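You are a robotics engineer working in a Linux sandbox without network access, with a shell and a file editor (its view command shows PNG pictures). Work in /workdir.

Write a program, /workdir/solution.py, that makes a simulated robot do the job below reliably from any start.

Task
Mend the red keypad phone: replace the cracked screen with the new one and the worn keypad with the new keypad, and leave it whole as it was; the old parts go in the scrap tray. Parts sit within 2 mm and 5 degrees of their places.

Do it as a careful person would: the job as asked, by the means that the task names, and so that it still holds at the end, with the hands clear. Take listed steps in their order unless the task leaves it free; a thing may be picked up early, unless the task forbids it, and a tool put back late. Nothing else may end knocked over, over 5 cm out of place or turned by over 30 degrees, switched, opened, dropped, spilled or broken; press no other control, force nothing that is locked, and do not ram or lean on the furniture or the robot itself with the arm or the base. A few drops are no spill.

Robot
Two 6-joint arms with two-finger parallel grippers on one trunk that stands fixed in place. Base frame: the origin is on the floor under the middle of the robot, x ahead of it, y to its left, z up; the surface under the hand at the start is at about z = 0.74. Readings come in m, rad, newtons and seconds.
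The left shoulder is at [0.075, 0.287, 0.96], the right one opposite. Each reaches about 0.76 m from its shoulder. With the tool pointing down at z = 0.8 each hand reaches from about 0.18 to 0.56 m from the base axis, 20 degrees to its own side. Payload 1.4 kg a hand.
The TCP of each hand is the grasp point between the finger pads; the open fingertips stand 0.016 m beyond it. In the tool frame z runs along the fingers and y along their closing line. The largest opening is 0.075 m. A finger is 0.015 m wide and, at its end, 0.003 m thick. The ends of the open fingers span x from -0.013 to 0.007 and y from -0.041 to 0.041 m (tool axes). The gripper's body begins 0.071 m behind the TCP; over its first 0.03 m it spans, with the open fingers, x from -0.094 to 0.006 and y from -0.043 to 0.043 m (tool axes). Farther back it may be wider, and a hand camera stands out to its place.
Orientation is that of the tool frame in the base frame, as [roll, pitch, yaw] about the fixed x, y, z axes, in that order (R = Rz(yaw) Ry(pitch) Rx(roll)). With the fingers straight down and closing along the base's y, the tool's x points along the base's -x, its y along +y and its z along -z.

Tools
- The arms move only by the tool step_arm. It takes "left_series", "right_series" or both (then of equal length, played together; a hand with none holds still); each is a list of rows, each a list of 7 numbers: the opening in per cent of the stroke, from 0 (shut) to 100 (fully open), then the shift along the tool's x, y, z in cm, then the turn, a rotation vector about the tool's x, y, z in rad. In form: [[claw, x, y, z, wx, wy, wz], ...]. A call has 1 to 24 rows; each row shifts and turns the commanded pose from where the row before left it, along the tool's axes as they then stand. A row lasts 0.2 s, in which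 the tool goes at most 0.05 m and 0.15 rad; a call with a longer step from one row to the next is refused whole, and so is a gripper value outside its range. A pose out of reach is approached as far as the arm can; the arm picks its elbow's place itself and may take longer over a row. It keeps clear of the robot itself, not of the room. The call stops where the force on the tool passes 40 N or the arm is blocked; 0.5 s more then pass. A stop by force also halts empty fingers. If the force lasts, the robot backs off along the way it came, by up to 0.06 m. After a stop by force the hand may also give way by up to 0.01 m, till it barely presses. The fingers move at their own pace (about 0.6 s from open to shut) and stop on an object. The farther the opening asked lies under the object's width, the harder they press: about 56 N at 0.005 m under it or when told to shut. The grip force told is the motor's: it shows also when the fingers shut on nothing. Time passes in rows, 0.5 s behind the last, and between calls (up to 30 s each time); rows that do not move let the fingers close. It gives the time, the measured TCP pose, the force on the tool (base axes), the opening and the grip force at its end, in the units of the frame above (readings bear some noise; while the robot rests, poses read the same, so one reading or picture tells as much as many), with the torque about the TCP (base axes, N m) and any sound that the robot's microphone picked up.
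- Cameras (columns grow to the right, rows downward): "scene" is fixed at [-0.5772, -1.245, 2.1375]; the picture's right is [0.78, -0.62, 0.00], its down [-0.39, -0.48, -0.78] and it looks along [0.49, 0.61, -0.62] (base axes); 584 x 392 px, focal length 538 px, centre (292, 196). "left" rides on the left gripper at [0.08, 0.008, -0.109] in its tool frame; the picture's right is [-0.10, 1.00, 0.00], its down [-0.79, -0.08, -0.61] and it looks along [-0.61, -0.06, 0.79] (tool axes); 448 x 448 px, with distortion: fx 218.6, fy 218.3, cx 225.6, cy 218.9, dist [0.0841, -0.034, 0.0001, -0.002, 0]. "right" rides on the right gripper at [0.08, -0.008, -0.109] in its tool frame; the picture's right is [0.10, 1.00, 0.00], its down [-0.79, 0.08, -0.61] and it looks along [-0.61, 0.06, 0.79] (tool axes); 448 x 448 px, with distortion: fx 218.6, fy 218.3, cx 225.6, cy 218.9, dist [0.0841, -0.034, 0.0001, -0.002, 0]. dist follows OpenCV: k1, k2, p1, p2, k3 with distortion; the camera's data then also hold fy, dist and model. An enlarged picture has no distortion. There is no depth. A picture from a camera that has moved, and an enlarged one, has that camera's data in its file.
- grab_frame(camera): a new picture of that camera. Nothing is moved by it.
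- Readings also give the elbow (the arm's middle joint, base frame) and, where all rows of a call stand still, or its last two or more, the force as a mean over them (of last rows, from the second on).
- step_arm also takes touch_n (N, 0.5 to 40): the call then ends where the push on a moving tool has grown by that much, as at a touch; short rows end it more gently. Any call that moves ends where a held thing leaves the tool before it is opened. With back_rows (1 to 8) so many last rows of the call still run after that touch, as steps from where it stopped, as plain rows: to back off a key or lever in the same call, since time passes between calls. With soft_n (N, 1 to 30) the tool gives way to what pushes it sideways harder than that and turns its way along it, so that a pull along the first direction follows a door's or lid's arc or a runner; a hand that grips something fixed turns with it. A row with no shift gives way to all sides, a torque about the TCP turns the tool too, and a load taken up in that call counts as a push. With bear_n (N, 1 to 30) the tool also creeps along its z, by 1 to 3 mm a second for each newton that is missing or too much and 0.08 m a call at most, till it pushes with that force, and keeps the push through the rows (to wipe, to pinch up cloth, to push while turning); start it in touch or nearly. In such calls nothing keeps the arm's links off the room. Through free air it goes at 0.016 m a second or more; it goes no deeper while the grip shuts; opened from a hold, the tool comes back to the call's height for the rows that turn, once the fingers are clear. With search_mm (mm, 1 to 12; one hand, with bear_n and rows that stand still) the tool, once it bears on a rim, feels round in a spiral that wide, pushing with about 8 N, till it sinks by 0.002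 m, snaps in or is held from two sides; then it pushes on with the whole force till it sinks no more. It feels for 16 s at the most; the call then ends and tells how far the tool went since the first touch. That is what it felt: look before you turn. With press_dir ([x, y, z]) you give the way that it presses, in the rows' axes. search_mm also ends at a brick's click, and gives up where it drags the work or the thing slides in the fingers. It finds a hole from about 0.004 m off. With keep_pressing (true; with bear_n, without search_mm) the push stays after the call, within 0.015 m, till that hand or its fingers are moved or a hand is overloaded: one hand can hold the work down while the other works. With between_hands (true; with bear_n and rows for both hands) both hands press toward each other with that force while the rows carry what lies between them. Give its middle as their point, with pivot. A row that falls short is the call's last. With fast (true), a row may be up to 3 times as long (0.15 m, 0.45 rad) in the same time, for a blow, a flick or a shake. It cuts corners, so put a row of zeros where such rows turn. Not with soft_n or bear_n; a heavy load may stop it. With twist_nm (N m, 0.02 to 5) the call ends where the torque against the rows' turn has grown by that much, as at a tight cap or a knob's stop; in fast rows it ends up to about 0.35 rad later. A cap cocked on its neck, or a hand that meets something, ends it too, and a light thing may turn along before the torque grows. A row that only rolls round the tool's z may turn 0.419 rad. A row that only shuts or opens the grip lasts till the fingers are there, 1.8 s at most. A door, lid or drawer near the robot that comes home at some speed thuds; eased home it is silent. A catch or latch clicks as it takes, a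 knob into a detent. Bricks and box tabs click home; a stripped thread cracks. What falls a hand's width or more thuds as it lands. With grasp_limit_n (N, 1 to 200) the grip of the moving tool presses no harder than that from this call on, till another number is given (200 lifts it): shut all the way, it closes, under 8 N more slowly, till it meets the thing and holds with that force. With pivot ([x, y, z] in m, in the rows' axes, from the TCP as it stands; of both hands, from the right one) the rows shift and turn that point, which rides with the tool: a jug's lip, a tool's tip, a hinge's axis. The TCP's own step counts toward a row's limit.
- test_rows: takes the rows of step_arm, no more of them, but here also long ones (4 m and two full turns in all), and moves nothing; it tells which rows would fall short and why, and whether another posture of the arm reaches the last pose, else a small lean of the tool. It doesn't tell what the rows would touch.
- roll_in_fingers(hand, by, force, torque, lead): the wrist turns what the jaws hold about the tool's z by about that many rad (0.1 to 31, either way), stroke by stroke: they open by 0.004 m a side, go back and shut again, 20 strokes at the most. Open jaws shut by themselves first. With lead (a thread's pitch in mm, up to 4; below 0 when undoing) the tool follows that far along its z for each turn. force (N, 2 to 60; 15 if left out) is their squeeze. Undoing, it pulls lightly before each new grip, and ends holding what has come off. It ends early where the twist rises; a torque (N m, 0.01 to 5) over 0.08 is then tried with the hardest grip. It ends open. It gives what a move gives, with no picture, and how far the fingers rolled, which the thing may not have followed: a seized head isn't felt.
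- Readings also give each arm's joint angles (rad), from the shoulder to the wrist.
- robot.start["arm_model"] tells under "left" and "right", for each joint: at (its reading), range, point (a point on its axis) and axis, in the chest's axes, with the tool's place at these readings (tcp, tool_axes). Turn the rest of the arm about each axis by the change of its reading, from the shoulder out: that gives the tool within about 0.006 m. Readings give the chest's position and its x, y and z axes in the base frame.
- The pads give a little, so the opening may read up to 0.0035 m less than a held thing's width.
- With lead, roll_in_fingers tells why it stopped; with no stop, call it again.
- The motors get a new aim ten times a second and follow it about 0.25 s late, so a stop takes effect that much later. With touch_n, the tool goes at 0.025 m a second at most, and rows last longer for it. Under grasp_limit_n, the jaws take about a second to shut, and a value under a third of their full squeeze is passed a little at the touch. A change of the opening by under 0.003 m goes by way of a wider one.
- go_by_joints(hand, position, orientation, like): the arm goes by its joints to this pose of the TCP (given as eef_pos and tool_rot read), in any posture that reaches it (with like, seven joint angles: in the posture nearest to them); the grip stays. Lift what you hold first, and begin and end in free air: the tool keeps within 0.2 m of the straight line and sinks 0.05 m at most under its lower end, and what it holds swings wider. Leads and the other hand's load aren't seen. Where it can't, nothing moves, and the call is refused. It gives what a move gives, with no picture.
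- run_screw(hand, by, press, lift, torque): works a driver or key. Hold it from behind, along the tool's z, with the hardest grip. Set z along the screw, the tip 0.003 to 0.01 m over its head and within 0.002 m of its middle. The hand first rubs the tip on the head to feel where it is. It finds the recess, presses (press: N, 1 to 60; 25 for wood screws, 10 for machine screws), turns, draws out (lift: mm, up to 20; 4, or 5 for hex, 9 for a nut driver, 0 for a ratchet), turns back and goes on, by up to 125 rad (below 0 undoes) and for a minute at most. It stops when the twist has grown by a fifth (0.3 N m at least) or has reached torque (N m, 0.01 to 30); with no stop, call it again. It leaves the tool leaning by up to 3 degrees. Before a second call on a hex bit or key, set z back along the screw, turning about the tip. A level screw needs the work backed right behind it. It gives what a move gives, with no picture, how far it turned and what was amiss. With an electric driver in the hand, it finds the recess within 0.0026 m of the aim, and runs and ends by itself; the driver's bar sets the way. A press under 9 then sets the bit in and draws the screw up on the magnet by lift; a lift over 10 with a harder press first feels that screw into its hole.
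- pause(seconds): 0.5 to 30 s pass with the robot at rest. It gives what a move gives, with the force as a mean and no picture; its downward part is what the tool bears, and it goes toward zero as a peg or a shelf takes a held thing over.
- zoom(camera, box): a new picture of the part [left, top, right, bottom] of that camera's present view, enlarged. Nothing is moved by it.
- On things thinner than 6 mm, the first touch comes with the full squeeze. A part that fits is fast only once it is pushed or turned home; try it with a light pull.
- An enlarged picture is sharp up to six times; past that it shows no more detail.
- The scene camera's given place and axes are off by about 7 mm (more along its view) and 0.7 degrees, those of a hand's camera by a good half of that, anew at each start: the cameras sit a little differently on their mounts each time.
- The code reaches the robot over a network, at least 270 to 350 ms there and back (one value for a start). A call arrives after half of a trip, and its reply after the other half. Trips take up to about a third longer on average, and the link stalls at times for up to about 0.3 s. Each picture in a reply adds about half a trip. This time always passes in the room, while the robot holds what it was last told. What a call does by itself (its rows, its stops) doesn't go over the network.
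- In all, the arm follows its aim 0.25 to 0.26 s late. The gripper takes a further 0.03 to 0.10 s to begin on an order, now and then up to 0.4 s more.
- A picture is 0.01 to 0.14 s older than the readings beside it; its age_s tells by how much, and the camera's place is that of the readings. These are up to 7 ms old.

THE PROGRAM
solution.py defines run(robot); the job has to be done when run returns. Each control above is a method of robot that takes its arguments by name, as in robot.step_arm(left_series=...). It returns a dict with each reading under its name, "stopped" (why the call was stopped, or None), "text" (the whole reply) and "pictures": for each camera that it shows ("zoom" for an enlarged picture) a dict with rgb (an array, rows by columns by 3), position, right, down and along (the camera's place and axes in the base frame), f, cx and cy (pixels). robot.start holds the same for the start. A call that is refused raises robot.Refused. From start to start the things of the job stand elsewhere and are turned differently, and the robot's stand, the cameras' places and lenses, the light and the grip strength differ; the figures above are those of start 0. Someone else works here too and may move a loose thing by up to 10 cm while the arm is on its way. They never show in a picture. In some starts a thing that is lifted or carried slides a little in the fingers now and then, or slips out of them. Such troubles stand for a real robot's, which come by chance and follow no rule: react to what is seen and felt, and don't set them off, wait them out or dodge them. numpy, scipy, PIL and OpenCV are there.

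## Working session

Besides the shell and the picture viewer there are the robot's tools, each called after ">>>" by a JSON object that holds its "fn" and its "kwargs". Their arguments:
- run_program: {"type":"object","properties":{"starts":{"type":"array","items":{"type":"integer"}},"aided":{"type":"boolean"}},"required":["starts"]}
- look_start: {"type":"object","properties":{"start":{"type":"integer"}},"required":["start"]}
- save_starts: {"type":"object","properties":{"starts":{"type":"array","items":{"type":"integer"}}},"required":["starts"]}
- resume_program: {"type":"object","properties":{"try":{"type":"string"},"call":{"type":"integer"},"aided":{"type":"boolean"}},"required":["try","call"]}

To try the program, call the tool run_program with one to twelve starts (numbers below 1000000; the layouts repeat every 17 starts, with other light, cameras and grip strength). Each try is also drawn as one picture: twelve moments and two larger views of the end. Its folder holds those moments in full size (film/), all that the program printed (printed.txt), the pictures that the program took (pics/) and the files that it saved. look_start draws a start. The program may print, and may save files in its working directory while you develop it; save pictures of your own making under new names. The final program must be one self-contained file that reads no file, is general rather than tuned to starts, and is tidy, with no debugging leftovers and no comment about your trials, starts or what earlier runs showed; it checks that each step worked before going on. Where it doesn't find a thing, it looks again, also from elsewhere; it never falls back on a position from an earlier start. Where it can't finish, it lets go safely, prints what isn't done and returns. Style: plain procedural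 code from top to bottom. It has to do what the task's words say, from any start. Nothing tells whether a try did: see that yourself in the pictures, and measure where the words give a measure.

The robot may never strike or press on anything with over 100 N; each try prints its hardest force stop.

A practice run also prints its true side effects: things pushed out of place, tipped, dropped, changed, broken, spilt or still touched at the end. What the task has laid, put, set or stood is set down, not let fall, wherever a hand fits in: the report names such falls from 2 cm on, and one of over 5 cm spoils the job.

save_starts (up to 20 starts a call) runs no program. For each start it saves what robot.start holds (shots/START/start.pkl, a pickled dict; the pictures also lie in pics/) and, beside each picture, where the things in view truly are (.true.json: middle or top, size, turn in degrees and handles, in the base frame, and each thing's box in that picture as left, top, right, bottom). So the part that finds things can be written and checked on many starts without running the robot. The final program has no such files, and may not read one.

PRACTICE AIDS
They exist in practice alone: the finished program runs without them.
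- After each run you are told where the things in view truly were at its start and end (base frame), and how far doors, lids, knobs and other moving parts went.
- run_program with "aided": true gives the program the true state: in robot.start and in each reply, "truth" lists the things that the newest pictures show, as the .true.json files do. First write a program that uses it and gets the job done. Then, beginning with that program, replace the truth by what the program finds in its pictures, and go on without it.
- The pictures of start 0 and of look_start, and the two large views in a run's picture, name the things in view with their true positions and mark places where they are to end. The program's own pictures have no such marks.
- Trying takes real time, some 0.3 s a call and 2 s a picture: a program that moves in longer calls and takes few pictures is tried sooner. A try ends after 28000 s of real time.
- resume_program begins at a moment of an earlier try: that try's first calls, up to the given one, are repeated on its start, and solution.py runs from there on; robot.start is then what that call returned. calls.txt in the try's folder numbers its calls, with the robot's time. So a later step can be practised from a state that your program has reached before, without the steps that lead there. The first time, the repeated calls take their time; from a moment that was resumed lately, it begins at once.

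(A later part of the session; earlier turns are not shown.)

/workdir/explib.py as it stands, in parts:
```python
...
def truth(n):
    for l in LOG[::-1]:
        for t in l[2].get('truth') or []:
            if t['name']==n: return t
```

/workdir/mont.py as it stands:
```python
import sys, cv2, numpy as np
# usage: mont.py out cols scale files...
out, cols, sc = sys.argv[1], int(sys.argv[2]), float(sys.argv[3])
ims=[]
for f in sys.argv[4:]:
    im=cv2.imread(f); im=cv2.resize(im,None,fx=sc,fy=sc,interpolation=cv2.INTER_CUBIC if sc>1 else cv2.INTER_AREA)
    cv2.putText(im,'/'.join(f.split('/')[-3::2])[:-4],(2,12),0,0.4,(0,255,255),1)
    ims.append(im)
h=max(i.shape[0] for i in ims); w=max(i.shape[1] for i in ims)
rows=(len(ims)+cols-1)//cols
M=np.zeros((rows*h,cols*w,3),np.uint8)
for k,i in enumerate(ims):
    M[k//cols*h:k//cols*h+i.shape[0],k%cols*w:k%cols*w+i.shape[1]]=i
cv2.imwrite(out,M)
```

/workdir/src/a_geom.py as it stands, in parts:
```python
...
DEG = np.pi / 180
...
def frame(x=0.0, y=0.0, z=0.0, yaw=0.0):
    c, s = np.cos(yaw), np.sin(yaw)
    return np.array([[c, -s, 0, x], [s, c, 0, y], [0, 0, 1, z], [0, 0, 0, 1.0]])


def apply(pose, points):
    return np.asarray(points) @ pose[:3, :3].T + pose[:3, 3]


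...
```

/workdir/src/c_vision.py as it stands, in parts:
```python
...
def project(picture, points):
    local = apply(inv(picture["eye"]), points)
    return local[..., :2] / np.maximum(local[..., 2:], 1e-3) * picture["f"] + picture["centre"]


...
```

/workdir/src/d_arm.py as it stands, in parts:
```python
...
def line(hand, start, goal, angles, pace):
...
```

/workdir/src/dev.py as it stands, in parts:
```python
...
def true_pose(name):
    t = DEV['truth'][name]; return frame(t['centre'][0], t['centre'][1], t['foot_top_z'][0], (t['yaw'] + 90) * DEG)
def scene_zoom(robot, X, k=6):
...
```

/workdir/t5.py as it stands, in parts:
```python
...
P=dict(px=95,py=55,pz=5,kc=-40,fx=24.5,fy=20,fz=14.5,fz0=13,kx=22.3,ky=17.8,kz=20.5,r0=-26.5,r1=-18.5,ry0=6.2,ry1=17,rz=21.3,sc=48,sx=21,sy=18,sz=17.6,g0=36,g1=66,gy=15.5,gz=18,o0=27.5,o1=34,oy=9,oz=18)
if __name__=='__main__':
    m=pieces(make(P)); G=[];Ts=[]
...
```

```bash
cd /workdir; grep -v '^ *$' runs/007_start13/printed.txt | cut -c1-200; ls runs/007_start13/pics | grep png | tr '\n' ' '
```

```text
[5 6s] mount True True
[7 11s] 0.8505747126436781 [  1.7 -18.    5.  -28.8 -56.8   2.3]
[9 14s] q 0.84 corr [ 0.5 -1.4  2.7 -6.8 -4.2 -0.3] miss [  3.2  -2.6   7.6 -17.3 -13.6   2.4]
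[10 16s]       step [  0.  -17.3   0.   -5.2   4.5   0. ] got [  0.  -17.9   4.7 -14.6   3.8   1.3] lag [  6.5 -34.4  11.8 -15.4  20.9  12.6]
[11 16s] q 0.86 corr [ 0.6 -0.2  0.4 -1.  -1.   2.6] miss [0.1 0.6 1.  1.3 5.8 3. ]
[12 18s]       step [ 0.   0.   0.   0.   0.  -6.9] got [ 0.1 -0.8  1.3 -0.9  1.  -4.9] lag [  6.5 -33.6  10.5 -14.5  19.9 -16.9]
[13 18s] q 0.85 corr [ 0.1  0.1 -0.1  0.  -0.4 -1.5] miss [ 0.1  0.4  0.9 -0.6  6.7  5.9]
[14 20s]       step [ 0.   0.   0.   0.   0.  -2.2] got [ 0.4 -0.9  6.3 -0.4  0.4 -1.6] lag [  6.  -32.7   4.2 -14.1  19.5 -16.7]
[15 20s] q 0.85 corr [-0.2  0.4 -0.   1.4  1.   0.8] miss [ 1.3 -0.9  2.2 -3.8  4.9  8.5]
[16 22s]       step [ 0.  -5.4  0.   0.   4.4 13. ] got [ 0.3 -0.6 -0.   0.1  7.  13.1] lag [  5.8 -39.5   4.2 -14.1  18.1  13.6]
[17 22s] q 0.86 corr [ 0.1 -0.3 -0.  -1.8 -0.2  1.3] miss [ 0.4 -1.1  1.9 -5.3  9.9 -4. ]
[18 24s]       step [ 0.  -4.7 -0.   0.   0.   6.1] got [ 0.3 -4.8 -0.  -0.4  0.   4.2] lag [  5.5 -37.2   4.3 -13.7  18.   15.5]
[19 24s] q 0.86 corr [ 0.  -0.2  0.3 -1.9  0.1 -0.2] miss [ 0.  -0.2  0.  -1.7 13.1 -7.9]
[19 24s] ---
[21 27s] q 0.87 corr [-1.5 -1.3 -0.3 -2.3  4.6 -3.1] miss [ 0.5 -2.7  0.4 -3.1 -0.2 -1.9]
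[22 29s]       step [ 0.   0.   0.  -9.4 -7.1  0. ] got [ 1.7  0.1  0.3 -8.5 -4.1  1.8] lag [  6.8 -33.    8.  -20.4 -23.2  14. ]
[23 29s] q 0.87 corr [ 0.6 -0.3 -0.1 -1.6 -2.   0.3] miss [ 0.9 -0.2  0.2  4.7 -0.4 -0.7]
[24 31s]       step [ 0.  -0.   0.   0.   4.4  8.8] got [-0.1 -0.1 -0.1 -1.3  5.1  7.4] lag [  7.  -32.9   8.1 -19.1  18.5  16.7]
[25 31s] q 0.85 corr [ 0.8  1.3 -0.1  4.9 -2.2  2.6] miss [ 0.5  0.8  0.  10.   1.9 -6.5]
[26 33s]       step [ 0.  -0.   0.   0.   3.7 -8. ] got [ 0.5 -0.8  0.5 -0.1  0.6 -5.1] lag [  6.4 -32.1   7.6 -18.9  21.9 -19.1]
[27 33s] q 0.85 corr [-0.   0.2  0.1  0.7 -0.6 -3.5] miss [ 0.6  0.8 -0.1  9.   2.2 -4.8]
[28 35s]       step [ 0.   0.  -0.   0.   4.2 -6.6] got [ 0.3 -0.6 -0.2  1.2  5.8 -3.3] lag [  6.1 -31.5   7.7 -20.2  19.  -21.1]
[29 35s] q 0.87 corr [-0.1  0.2  0.1  0.7  0.   3. ] miss [-0.1  0.  -0.3  4.8  6.5  0.3]
[29 35s] ---
[31 38s] q 0.85 corr [ 0.3  1.5 -1.7 -1.7  5.5  1.4] miss [ 1.6  0.4 -1.  -6.9 -0.4  8.5]
[32 40s]       step [ 0.  -0.  -0.   0.  10.2 13.6] got [-0.2  2.8 -5.5  6.7  6.1 10.6] lag [ -6.8  26.5 -15.5  12.3  23.9  19.1]
[33 40s] q 0.85 corr [ 0.3  0.6 -0.   2.  -1.   3.8] miss [ 1.1  0.3 -1.1 -8.4  0.4  0.7]
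[34 42s]       step [ 0.  -0.   0.   0.   6.2  5.5] got [-1.3  1.  -1.8  2.1  3.6  7.4] lag [ -5.5  25.4 -13.6  10.3  24.8  15.9]
[35 42s] q 0.85 corr [ 0.2  0.3  0.  -0.5  1.1 -0.8] miss [ 0.4  0.2 -1.1 -9.8  3.2 -9.1]
[36 44s]       step [ 0. -0.  0.  0.  0. -5.] got [ 0.1  0.4 -0.8 -0.3  4.  -5. ] lag [ -5.6  25.  -12.9  10.6  20.8 -15.5]
[37 44s] q 0.86 corr [ 0.1 -0.1  0.   0.5 -1.  -1.9] miss [ -0.3  -0.4  -1.1 -12.8   5.7  -7.1]
[38 46s]       step [ 0.   0.   0.   0.  -2.9  0. ] got [ 0.   2.1  0.5 -1.9 -5.  -2.8] lag [ -5.6  22.9 -13.4  12.5 -17.2 -12.7]
[39 46s] q 0.85 corr [-1.  -0.9 -0.4 -2.6  3.3 -1.1] miss [ -0.3  -0.7  -0.4 -13.8   4.8  -4.5]
[40 48s]       step [ 0.   0.   0.   0.  -3.6  3.5] got [-0.1  0.2 -0.8  0.1 -0.1  1.8] lag [ -5.4  22.6 -12.6  12.4 -21.7  18.4]
[41 48s] q 0.85 corr [ 0.  -0.2  0.1 -1.1 -0.3  1.9] miss [ -0.5  -0.6  -0.4 -13.9   4.6  -4.4]
[42 50s]       step [ 0.   0.   0.   0.  -4.5  0. ] got [-0.3 -0.3 -0.2 -0.2 -4.2  3.7] lag [ -5.2  23.  -12.3  12.6 -20.4  14.7]
[43 50s] q 0.86 corr [ 0.2 -0.1  0.2 -0.5 -0.6  0.4] miss [  0.   -0.   -0.4 -10.1   1.2  -6.9]
[43 50s] ---
[45 52s] q 0.93 corr [ 0.6  0.3 -0.1  0.6 -1.7 -2.1] miss [ 0.6  2.1 -0.   3.4 -0.3  3.5]
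[46 54s]       step [ 0.  -0.   0.   4.6  9.7  0. ] got [-2.4  0.3 -1.9  5.4  9.2 -2.8] lag [ -7.3  27.6 -16.5  20.6  24.   -9.6]
[47 54s] q 0.93 corr [ 0.   1.3  0.3  5.2 -0.8  0. ] miss [-1.   0.5 -0.  -0.9  3.5  1.6]
[48 56s]       step [  0.   -0.   -0.    0.   -4.7 -12.7] got [-0.2  0.8  0.1  3.5 -4.7 -6.2] lag [ -7.2  26.7 -16.6  17.  -19.5 -20.3]
[49 56s] q 0.93 corr [-0.7 -0.9 -0.5 -2.6  2.2  0. ] miss [-0.3 -0.9  0.1 -6.  -0.5  8.4]
[50 58s]       step [ 0.   0.   0.   0.   0.  14.6] got [-0.4  1.2 -1.8  2.2 -0.4 19.4] lag [ -6.7  25.5 -14.7  14.8 -19.1  12.6]
[51 58s] q 0.93 corr [ 0.2 -0.4  0.  -1.7  0.7  0.3] miss [ -0.1  -0.3   0.2  -2.7  -1.7 -10.1]
[51 58s] ---
[53 61s] q 0.78 corr [-2.4 -2.7 -0.1 -0.4 -1.7 -7.2] miss [-0.7 -3.6 -1.5 -4.4 -5.3 -3.1]
[54 63s]       step [  6.    4.3  -0.  -11.5   0.    2.4] got [ 6.7  5.1  0.2 -4.1  0.3  2.9] lag [  6.5  28.5   9.2 -27.3 -17.7  14.4]
[55 63s] q 0.75 corr [ 0.  -0.3  0.1 -1.1 -0.5  2.8] miss [ 1.6 -1.8  0.7 -5.7 -6.4  3.6]
[56 66s]       step [ 0.   0.   0.  -9.4  0.   0. ] got [  0.5   1.1   0.6 -15.8   0.3  -0.1] lag [  6.1  27.4   8.6 -17.6 -17.9  14.5]
[57 66s] q 0.76 corr [ 0.  -0.2  0.1 -1.3  0.  -0.5] miss [-0.5  1.1  1.   3.9  2.6  3.6]
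[58 68s]       step [0.  0.  0.  0.  6.1 0. ] got [ 0.1  0.  -0.4  1.5  8.3  0.6] lag [  5.9  27.4   9.  -19.1  21.6  13.9]
[59 68s] q 0.79 corr [ 0.8  0.7  0.4  2.6 -3.4  1. ] miss [-0.8  0.6  1.3  0.8  4.7  2.3]
[60 70s]       step [ 0.  -3.4  0.   5.7  0.   0. ] got [-0.6 -2.4 -2.1  4.   1.  -0.4] lag [  6.6 -36.1  11.1  22.4  20.6  14.3]
[61 70s] q 0.76 corr [ 0.7  0.2  1.5  1.3 -0.8  1.5] miss [-0.6  0.6  1.4  1.7  4.9  3.3]
[62 72s]       step [ 0.  -3.5  0.   5.6  0.   0. ] got [ 0.3 -3.   1.8  0.3  0.1  0.1] lag [  6.2 -36.2   9.3  27.   20.5  14.2]
[63 72s] q 0.77 corr [-0.1  0.1  0.2 -1.  -0.4 -0.1] miss [-0.4  0.7  0.7  1.4  5.2  3.4]
[64 74s]       step [0.  0.  0.  0.  3.9 0. ] got [ 0.5 -0.2  0.3  3.3  8.3  1.5] lag [  5.7 -36.    9.   23.8  18.2  12.7]
[65 74s] q 0.77 corr [-0.1 -0.1 -0.2  0.   0.6 -0.9] miss [-0.9 -0.9  0.6 -5.8  9.9 -0.3]
[67 77s] REPLY ['heard: pop'] None
[67 77s]    send left 2 heel [352.1 -39.1 773. ] lag [  4.8 -35.6   9.3  20.4  18.9  11. ] F [3.2, -1.6, -0.1] op 0.0468 52.8
[70 79s]    send left 1 heel [354.4 -38.7 777.3] lag [ -3.2 -38.7 -18.2  29.3 -16.5 -13.9] F [-0.2, -0.2, -2.7] op 0.0468 53.1
[72 80s]    send left 1 heel [352.3 -36.3 782.1] lag [ -3.4 -35.8 -23.   21.5 -16.3 -14.4] F [0.5, -0.1, -2.9] op 0.0468 52.9
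[74 82s]    send left 1 heel [352.5 -36.3 786.6] lag [ -3.  -37.9 -21.5  21.5 -16.3 -13.7] F [-0.1, -0.3, -3.2] op 0.0468 52.5
[76 84s]    send left 1 heel [352.4 -36.1 791.8] lag [ -3.  -35.9 -24.   22.8 -16.2 -13.7] F [1.4, 0.5, -2.6] op 0.0468 53.2
[78 85s]    send left 1 heel [353.  -36.8 796.2] lag [ -2.5 -40.  -19.5  22.9 -15.2 -13.3] F [0.2, -0.1, -2.7] op 0.0468 53.5
[81 89s]    send left 10 heel [353.9  69.2 800.6] lag [ -6.5 -36.1  21.1 -27.7 -18.7 -15.7] F [3.3, -3.6, -0.5] op 0.0468 52.9
[83 92s]    send left 9 heel [349.   71.5 740.7] lag [  0.7  30.3  11.6 -29.5  14.1 -13.2] F [0.5, 0.1, 3.4] op 0.0468 52.2
[85 94s]    send left 2 heel [349.6  71.4 739.8] lag [  1.5  27.9  10.5 -23.5  14.4 -12.6] F [0.4, -0.4, 5.6] op 0.0616 0.0
[86 96s]    send left 7 heel [350.4  72.1 812. ] lag [  3.3 -30.5 -17.9  19.9  12.9  -9.4] F [-0.3, 0.8, -2.7] op 0.0618 0.1
[100 122s] real 167 cpu 5
000_left.png 000_right.png 000_scene.png 001_zoom.png 005_zoom.png 006_zoom.png 008_zoom.png 011_zoom.png 013_zoom.png 016_zoom.png 018_zoom.png 020_zoom.png 023_zoom.png 025_zoom.png 027_zoom.png 030_zoom.png 032_zoom.png 034_zoom.png 037_zoom.png 039_zoom.png 041_zoom.png 044_zoom.png 046_zoom.png 048_zoom.png 051_zoom.png 053_zoom.png 055_zoom.png 058_zoom.png 060_zoom.png 062_zoom.png 065_zoom.png 067_zoom.png 070_zoom.png 072_zoom.png 074_zoom.png 077_zoom.png 078_zoom.png 080_zoom.png 081_zoom.png 084_zoom.png 086_zoom.png 088_zoom.png 090_zoom.png 093_zoom.png 094_zoom.png 096_zoom.png 099_zoom.png 102_zoom.png 105_zoom.png 107_zoom.png 110_zoom.png 112_zoom.png 115_zoom.png 119_zoom.png 
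```

```bash
cd /workdir; ls runs/007_start13/pics | tail -20; head -30 runs/007_start13/calls.txt; cat > dv.py <<'E'
"""offline helpers on dev.pkl"""
import pickle, glob, sys
src = ''.join(open(f).read() for f in sorted(glob.glob('/workdir/src/[a-h]_*.py')))
LAST = {}
def DEV_fit(picture, model, pose, found, visible, guess, prior): LAST.update(model=model, pose=pose, found=found, visible=visible, guess=guess, prior=prior, eye=picture['eye'])
def DEV_snap(*a): pass
exec(src)
np.set_printoptions(precision=2, suppress=True, linewidth=200)
def load(run):
    D = pickle.load(open(f'/workdir/runs/{run}/dev.pkl', 'rb'))
    return D
def pic(p):
    p = dict(p); p['rgb'] = cv2.imdecode(p['rgb'], -1).astype(np.float32); p['free'] = cv2.imdecode(p['free'], -1).astype(np.float32); return p
def drawfit(img, p, f, k=1):
    p = dict(p, eye=f.get('eye', p['eye'])); m = f['model']
    a = project(p, apply(f['pose'], m['at'] - 0.6*m['half'])); b = project(p, apply(f['pose'], m['at'] + 0.6*m['half']))
    for u, v, fo, vi in zip(a, b, f['found'], f['visible']):
        if vi or fo: cv2.line(img, tuple(np.int32(((u+.5)*k-.5)*16)), tuple(np.int32(((v+.5)*k-.5)*16)), (0,255,0) if fo else (255,0,255), 1, cv2.LINE_AA, 4)
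def show(p, k=1, fits=None, label=True):
    img = cv2.resize(p['rgb'].astype(np.uint8), None, fx=k, fy=k, interpolation=cv2.INTER_CUBIC)
    if fits is None:
        fits = {id(f['model']): f for f in p.get('fits', [])}.values()
    for f in fits: drawfit(img, p, f, k)
    if label: cv2.putText(img, f"{p['n']} {p['side']} {p.get('tag')}", (4, 14), 0, 0.45, (255,255,0), 1, cv2.LINE_AA)
    return img
def tile(imgs, cols, out):
    h = max(i.shape[0] for i in imgs); w = max(i.shape[1] for i in imgs); rows = -(-len(imgs)//cols)
    M = np.zeros((rows*h, cols*w, 3), np.uint8)
    for n, i in enumerate(imgs): M[n//cols*h:n//cols*h+i.shape[0], n%cols*w:n%cols*w+i.shape[1]] = i
    cv2.imwrite(out, M[..., ::-1])
def true_pose(truth, name):
    t = truth[name]; return frame(t['centre'][0], t['centre'][1], t['foot_top_z'][0], (t['yaw'] + 90) * DEG)
if __name__ == '__main__':
    D = load(sys.argv[1]); cols = int(sys.argv[2]); k = float(sys.argv[3]); sel = sys.argv[4:]
    raw = 'raw' in sel
    ps = [p for p in D['pics'] if str(p['n']) in sel or str(p.get('tag')) in sel]
    if not ps: print([(p['n'], p.get('tag')) for p in D['pics']])
    else: tile([show(pic(p), k, [] if raw else None) for p in ps], cols, '/workdir/o.png')
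E
python3 dv.py 007_start13 3 1.2 open
```

```text
094_zoom.json
094_zoom.png
096_zoom.json
096_zoom.png
099_zoom.json
099_zoom.png
102_zoom.json
102_zoom.png
105_zoom.json
105_zoom.png
107_zoom.json
107_zoom.png
110_zoom.json
110_zoom.png
112_zoom.json
112_zoom.png
115_zoom.json
115_zoom.png
119_zoom.json
119_zoom.png
1 0.2 s zoom
2 3.4 s step_arm
3 6.3 s step_arm
4 6.7 s zoom
5 7.2 s zoom
6 11.3 s step_arm
7 11.6 s zoom
8 13.7 s step_arm
9 14.1 s zoom
10 15.8 s step_arm
11 16.1 s zoom
12 17.9 s step_arm
13 18.2 s zoom
14 20.0 s step_arm
15 20.3 s zoom
16 22.1 s step_arm
17 22.4 s zoom
18 24.1 s step_arm
19 24.5 s zoom
20 26.6 s step_arm
21 26.9 s zoom
22 28.7 s step_arm
23 29.1 s zoom
24 30.9 s step_arm
25 31.2 s zoom
26 32.9 s step_arm
27 33.3 s zoom
28 35.0 s step_arm
29 35.4 s zoom
30 37.5 s step_arm
```

View /workdir/o.png

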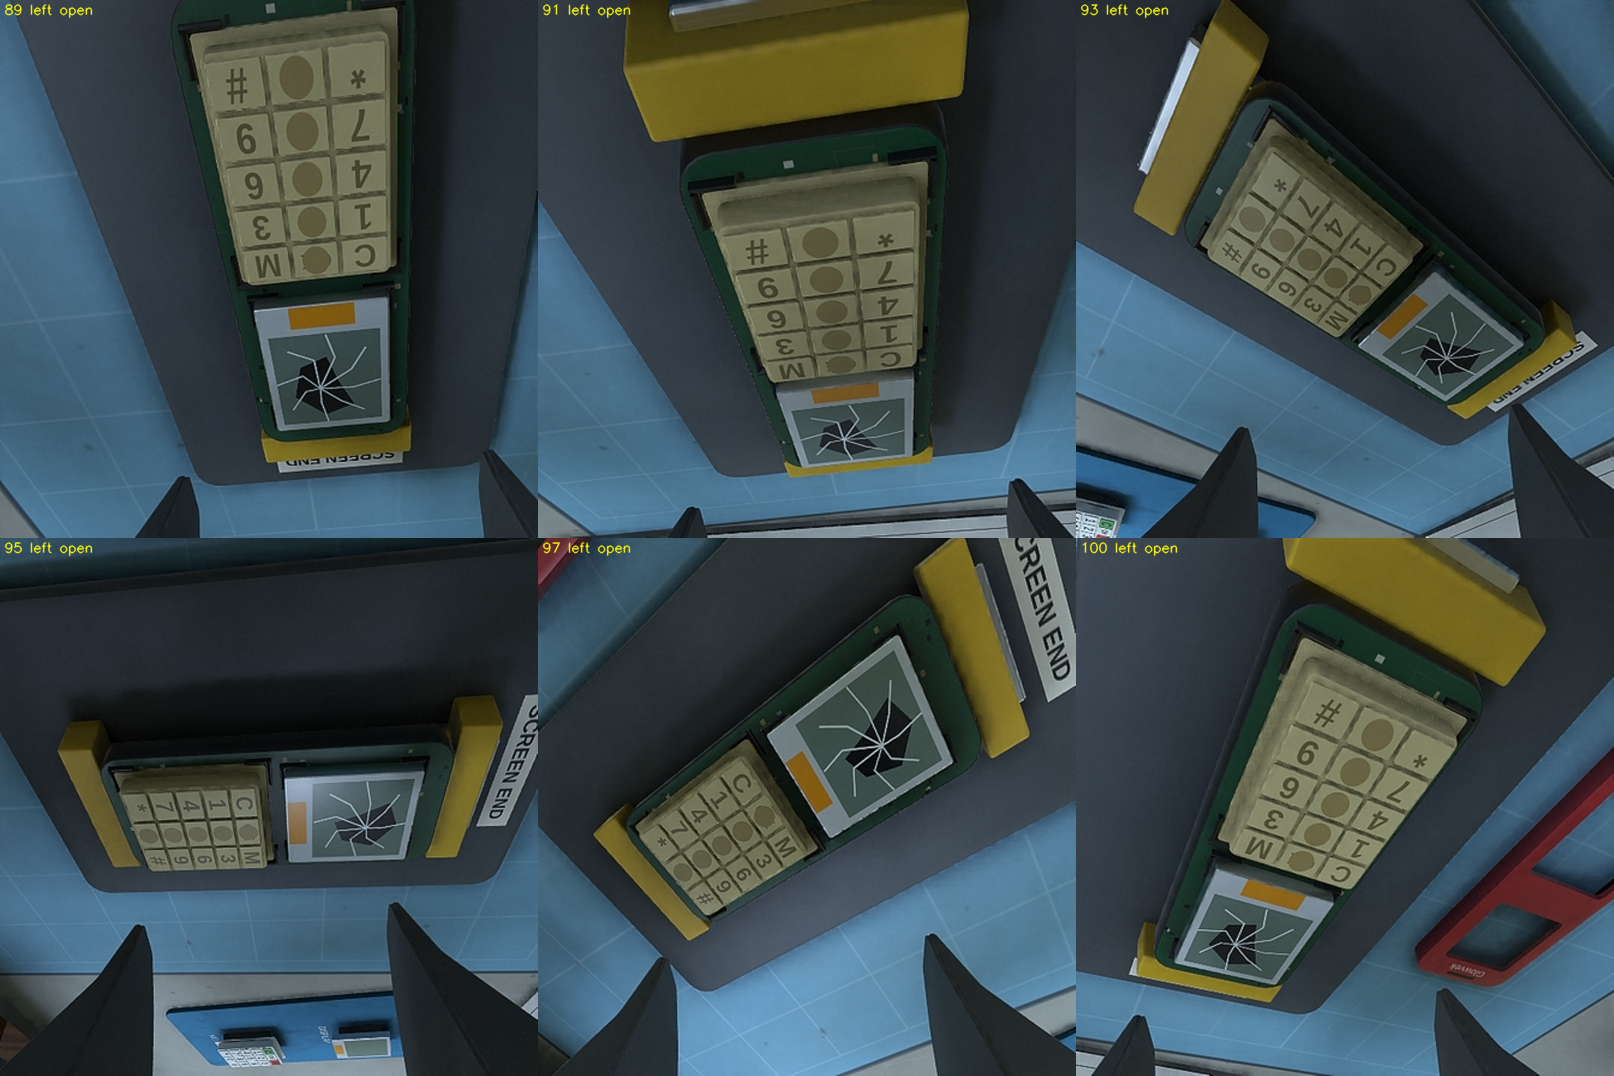

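```bash
cd /workdir; cat > t10.py <<'E'
from dv import *
ims=[]
for run,ns in (('007_start13',(91,95)),('007_start12',(97,101))):
    D=load(run); print([(p['n'],p.get('tag')) for p in D['pics']][-12:])
    for p in D['pics']:
        if p['n'] in ns:
            p=pic(p); p['rgb']=255*(p['rgb']/255)**0.55; ims.append(show(p,2))
tile(ims,2,'o.png')
E
python3 t10.py; cd runs/007_start13/pics; python3 /workdir/mont.py /workdir/o2.png 3 1 078_zoom.png 080_zoom.png 084_zoom.png 081_zoom.png 094_zoom.png 096_zoom.png 099_zoom.png 102_zoom.png 077_zoom.png
```

```text
[(65, None), (69, None), (80, 'held cover'), (82, 'held cover'), (84, 'held cover'), (87, 'parked'), (89, 'open'), (91, 'open'), (93, 'open'), (95, 'open'), (97, 'open'), (100, 'open')]
[(73, None), (77, None), (86, 'held cover'), (88, 'held cover'), (90, 'held cover'), (93, 'parked'), (95, 'open'), (97, 'open'), (99, 'open'), (101, 'open'), (103, 'open'), (106, 'open')]
```

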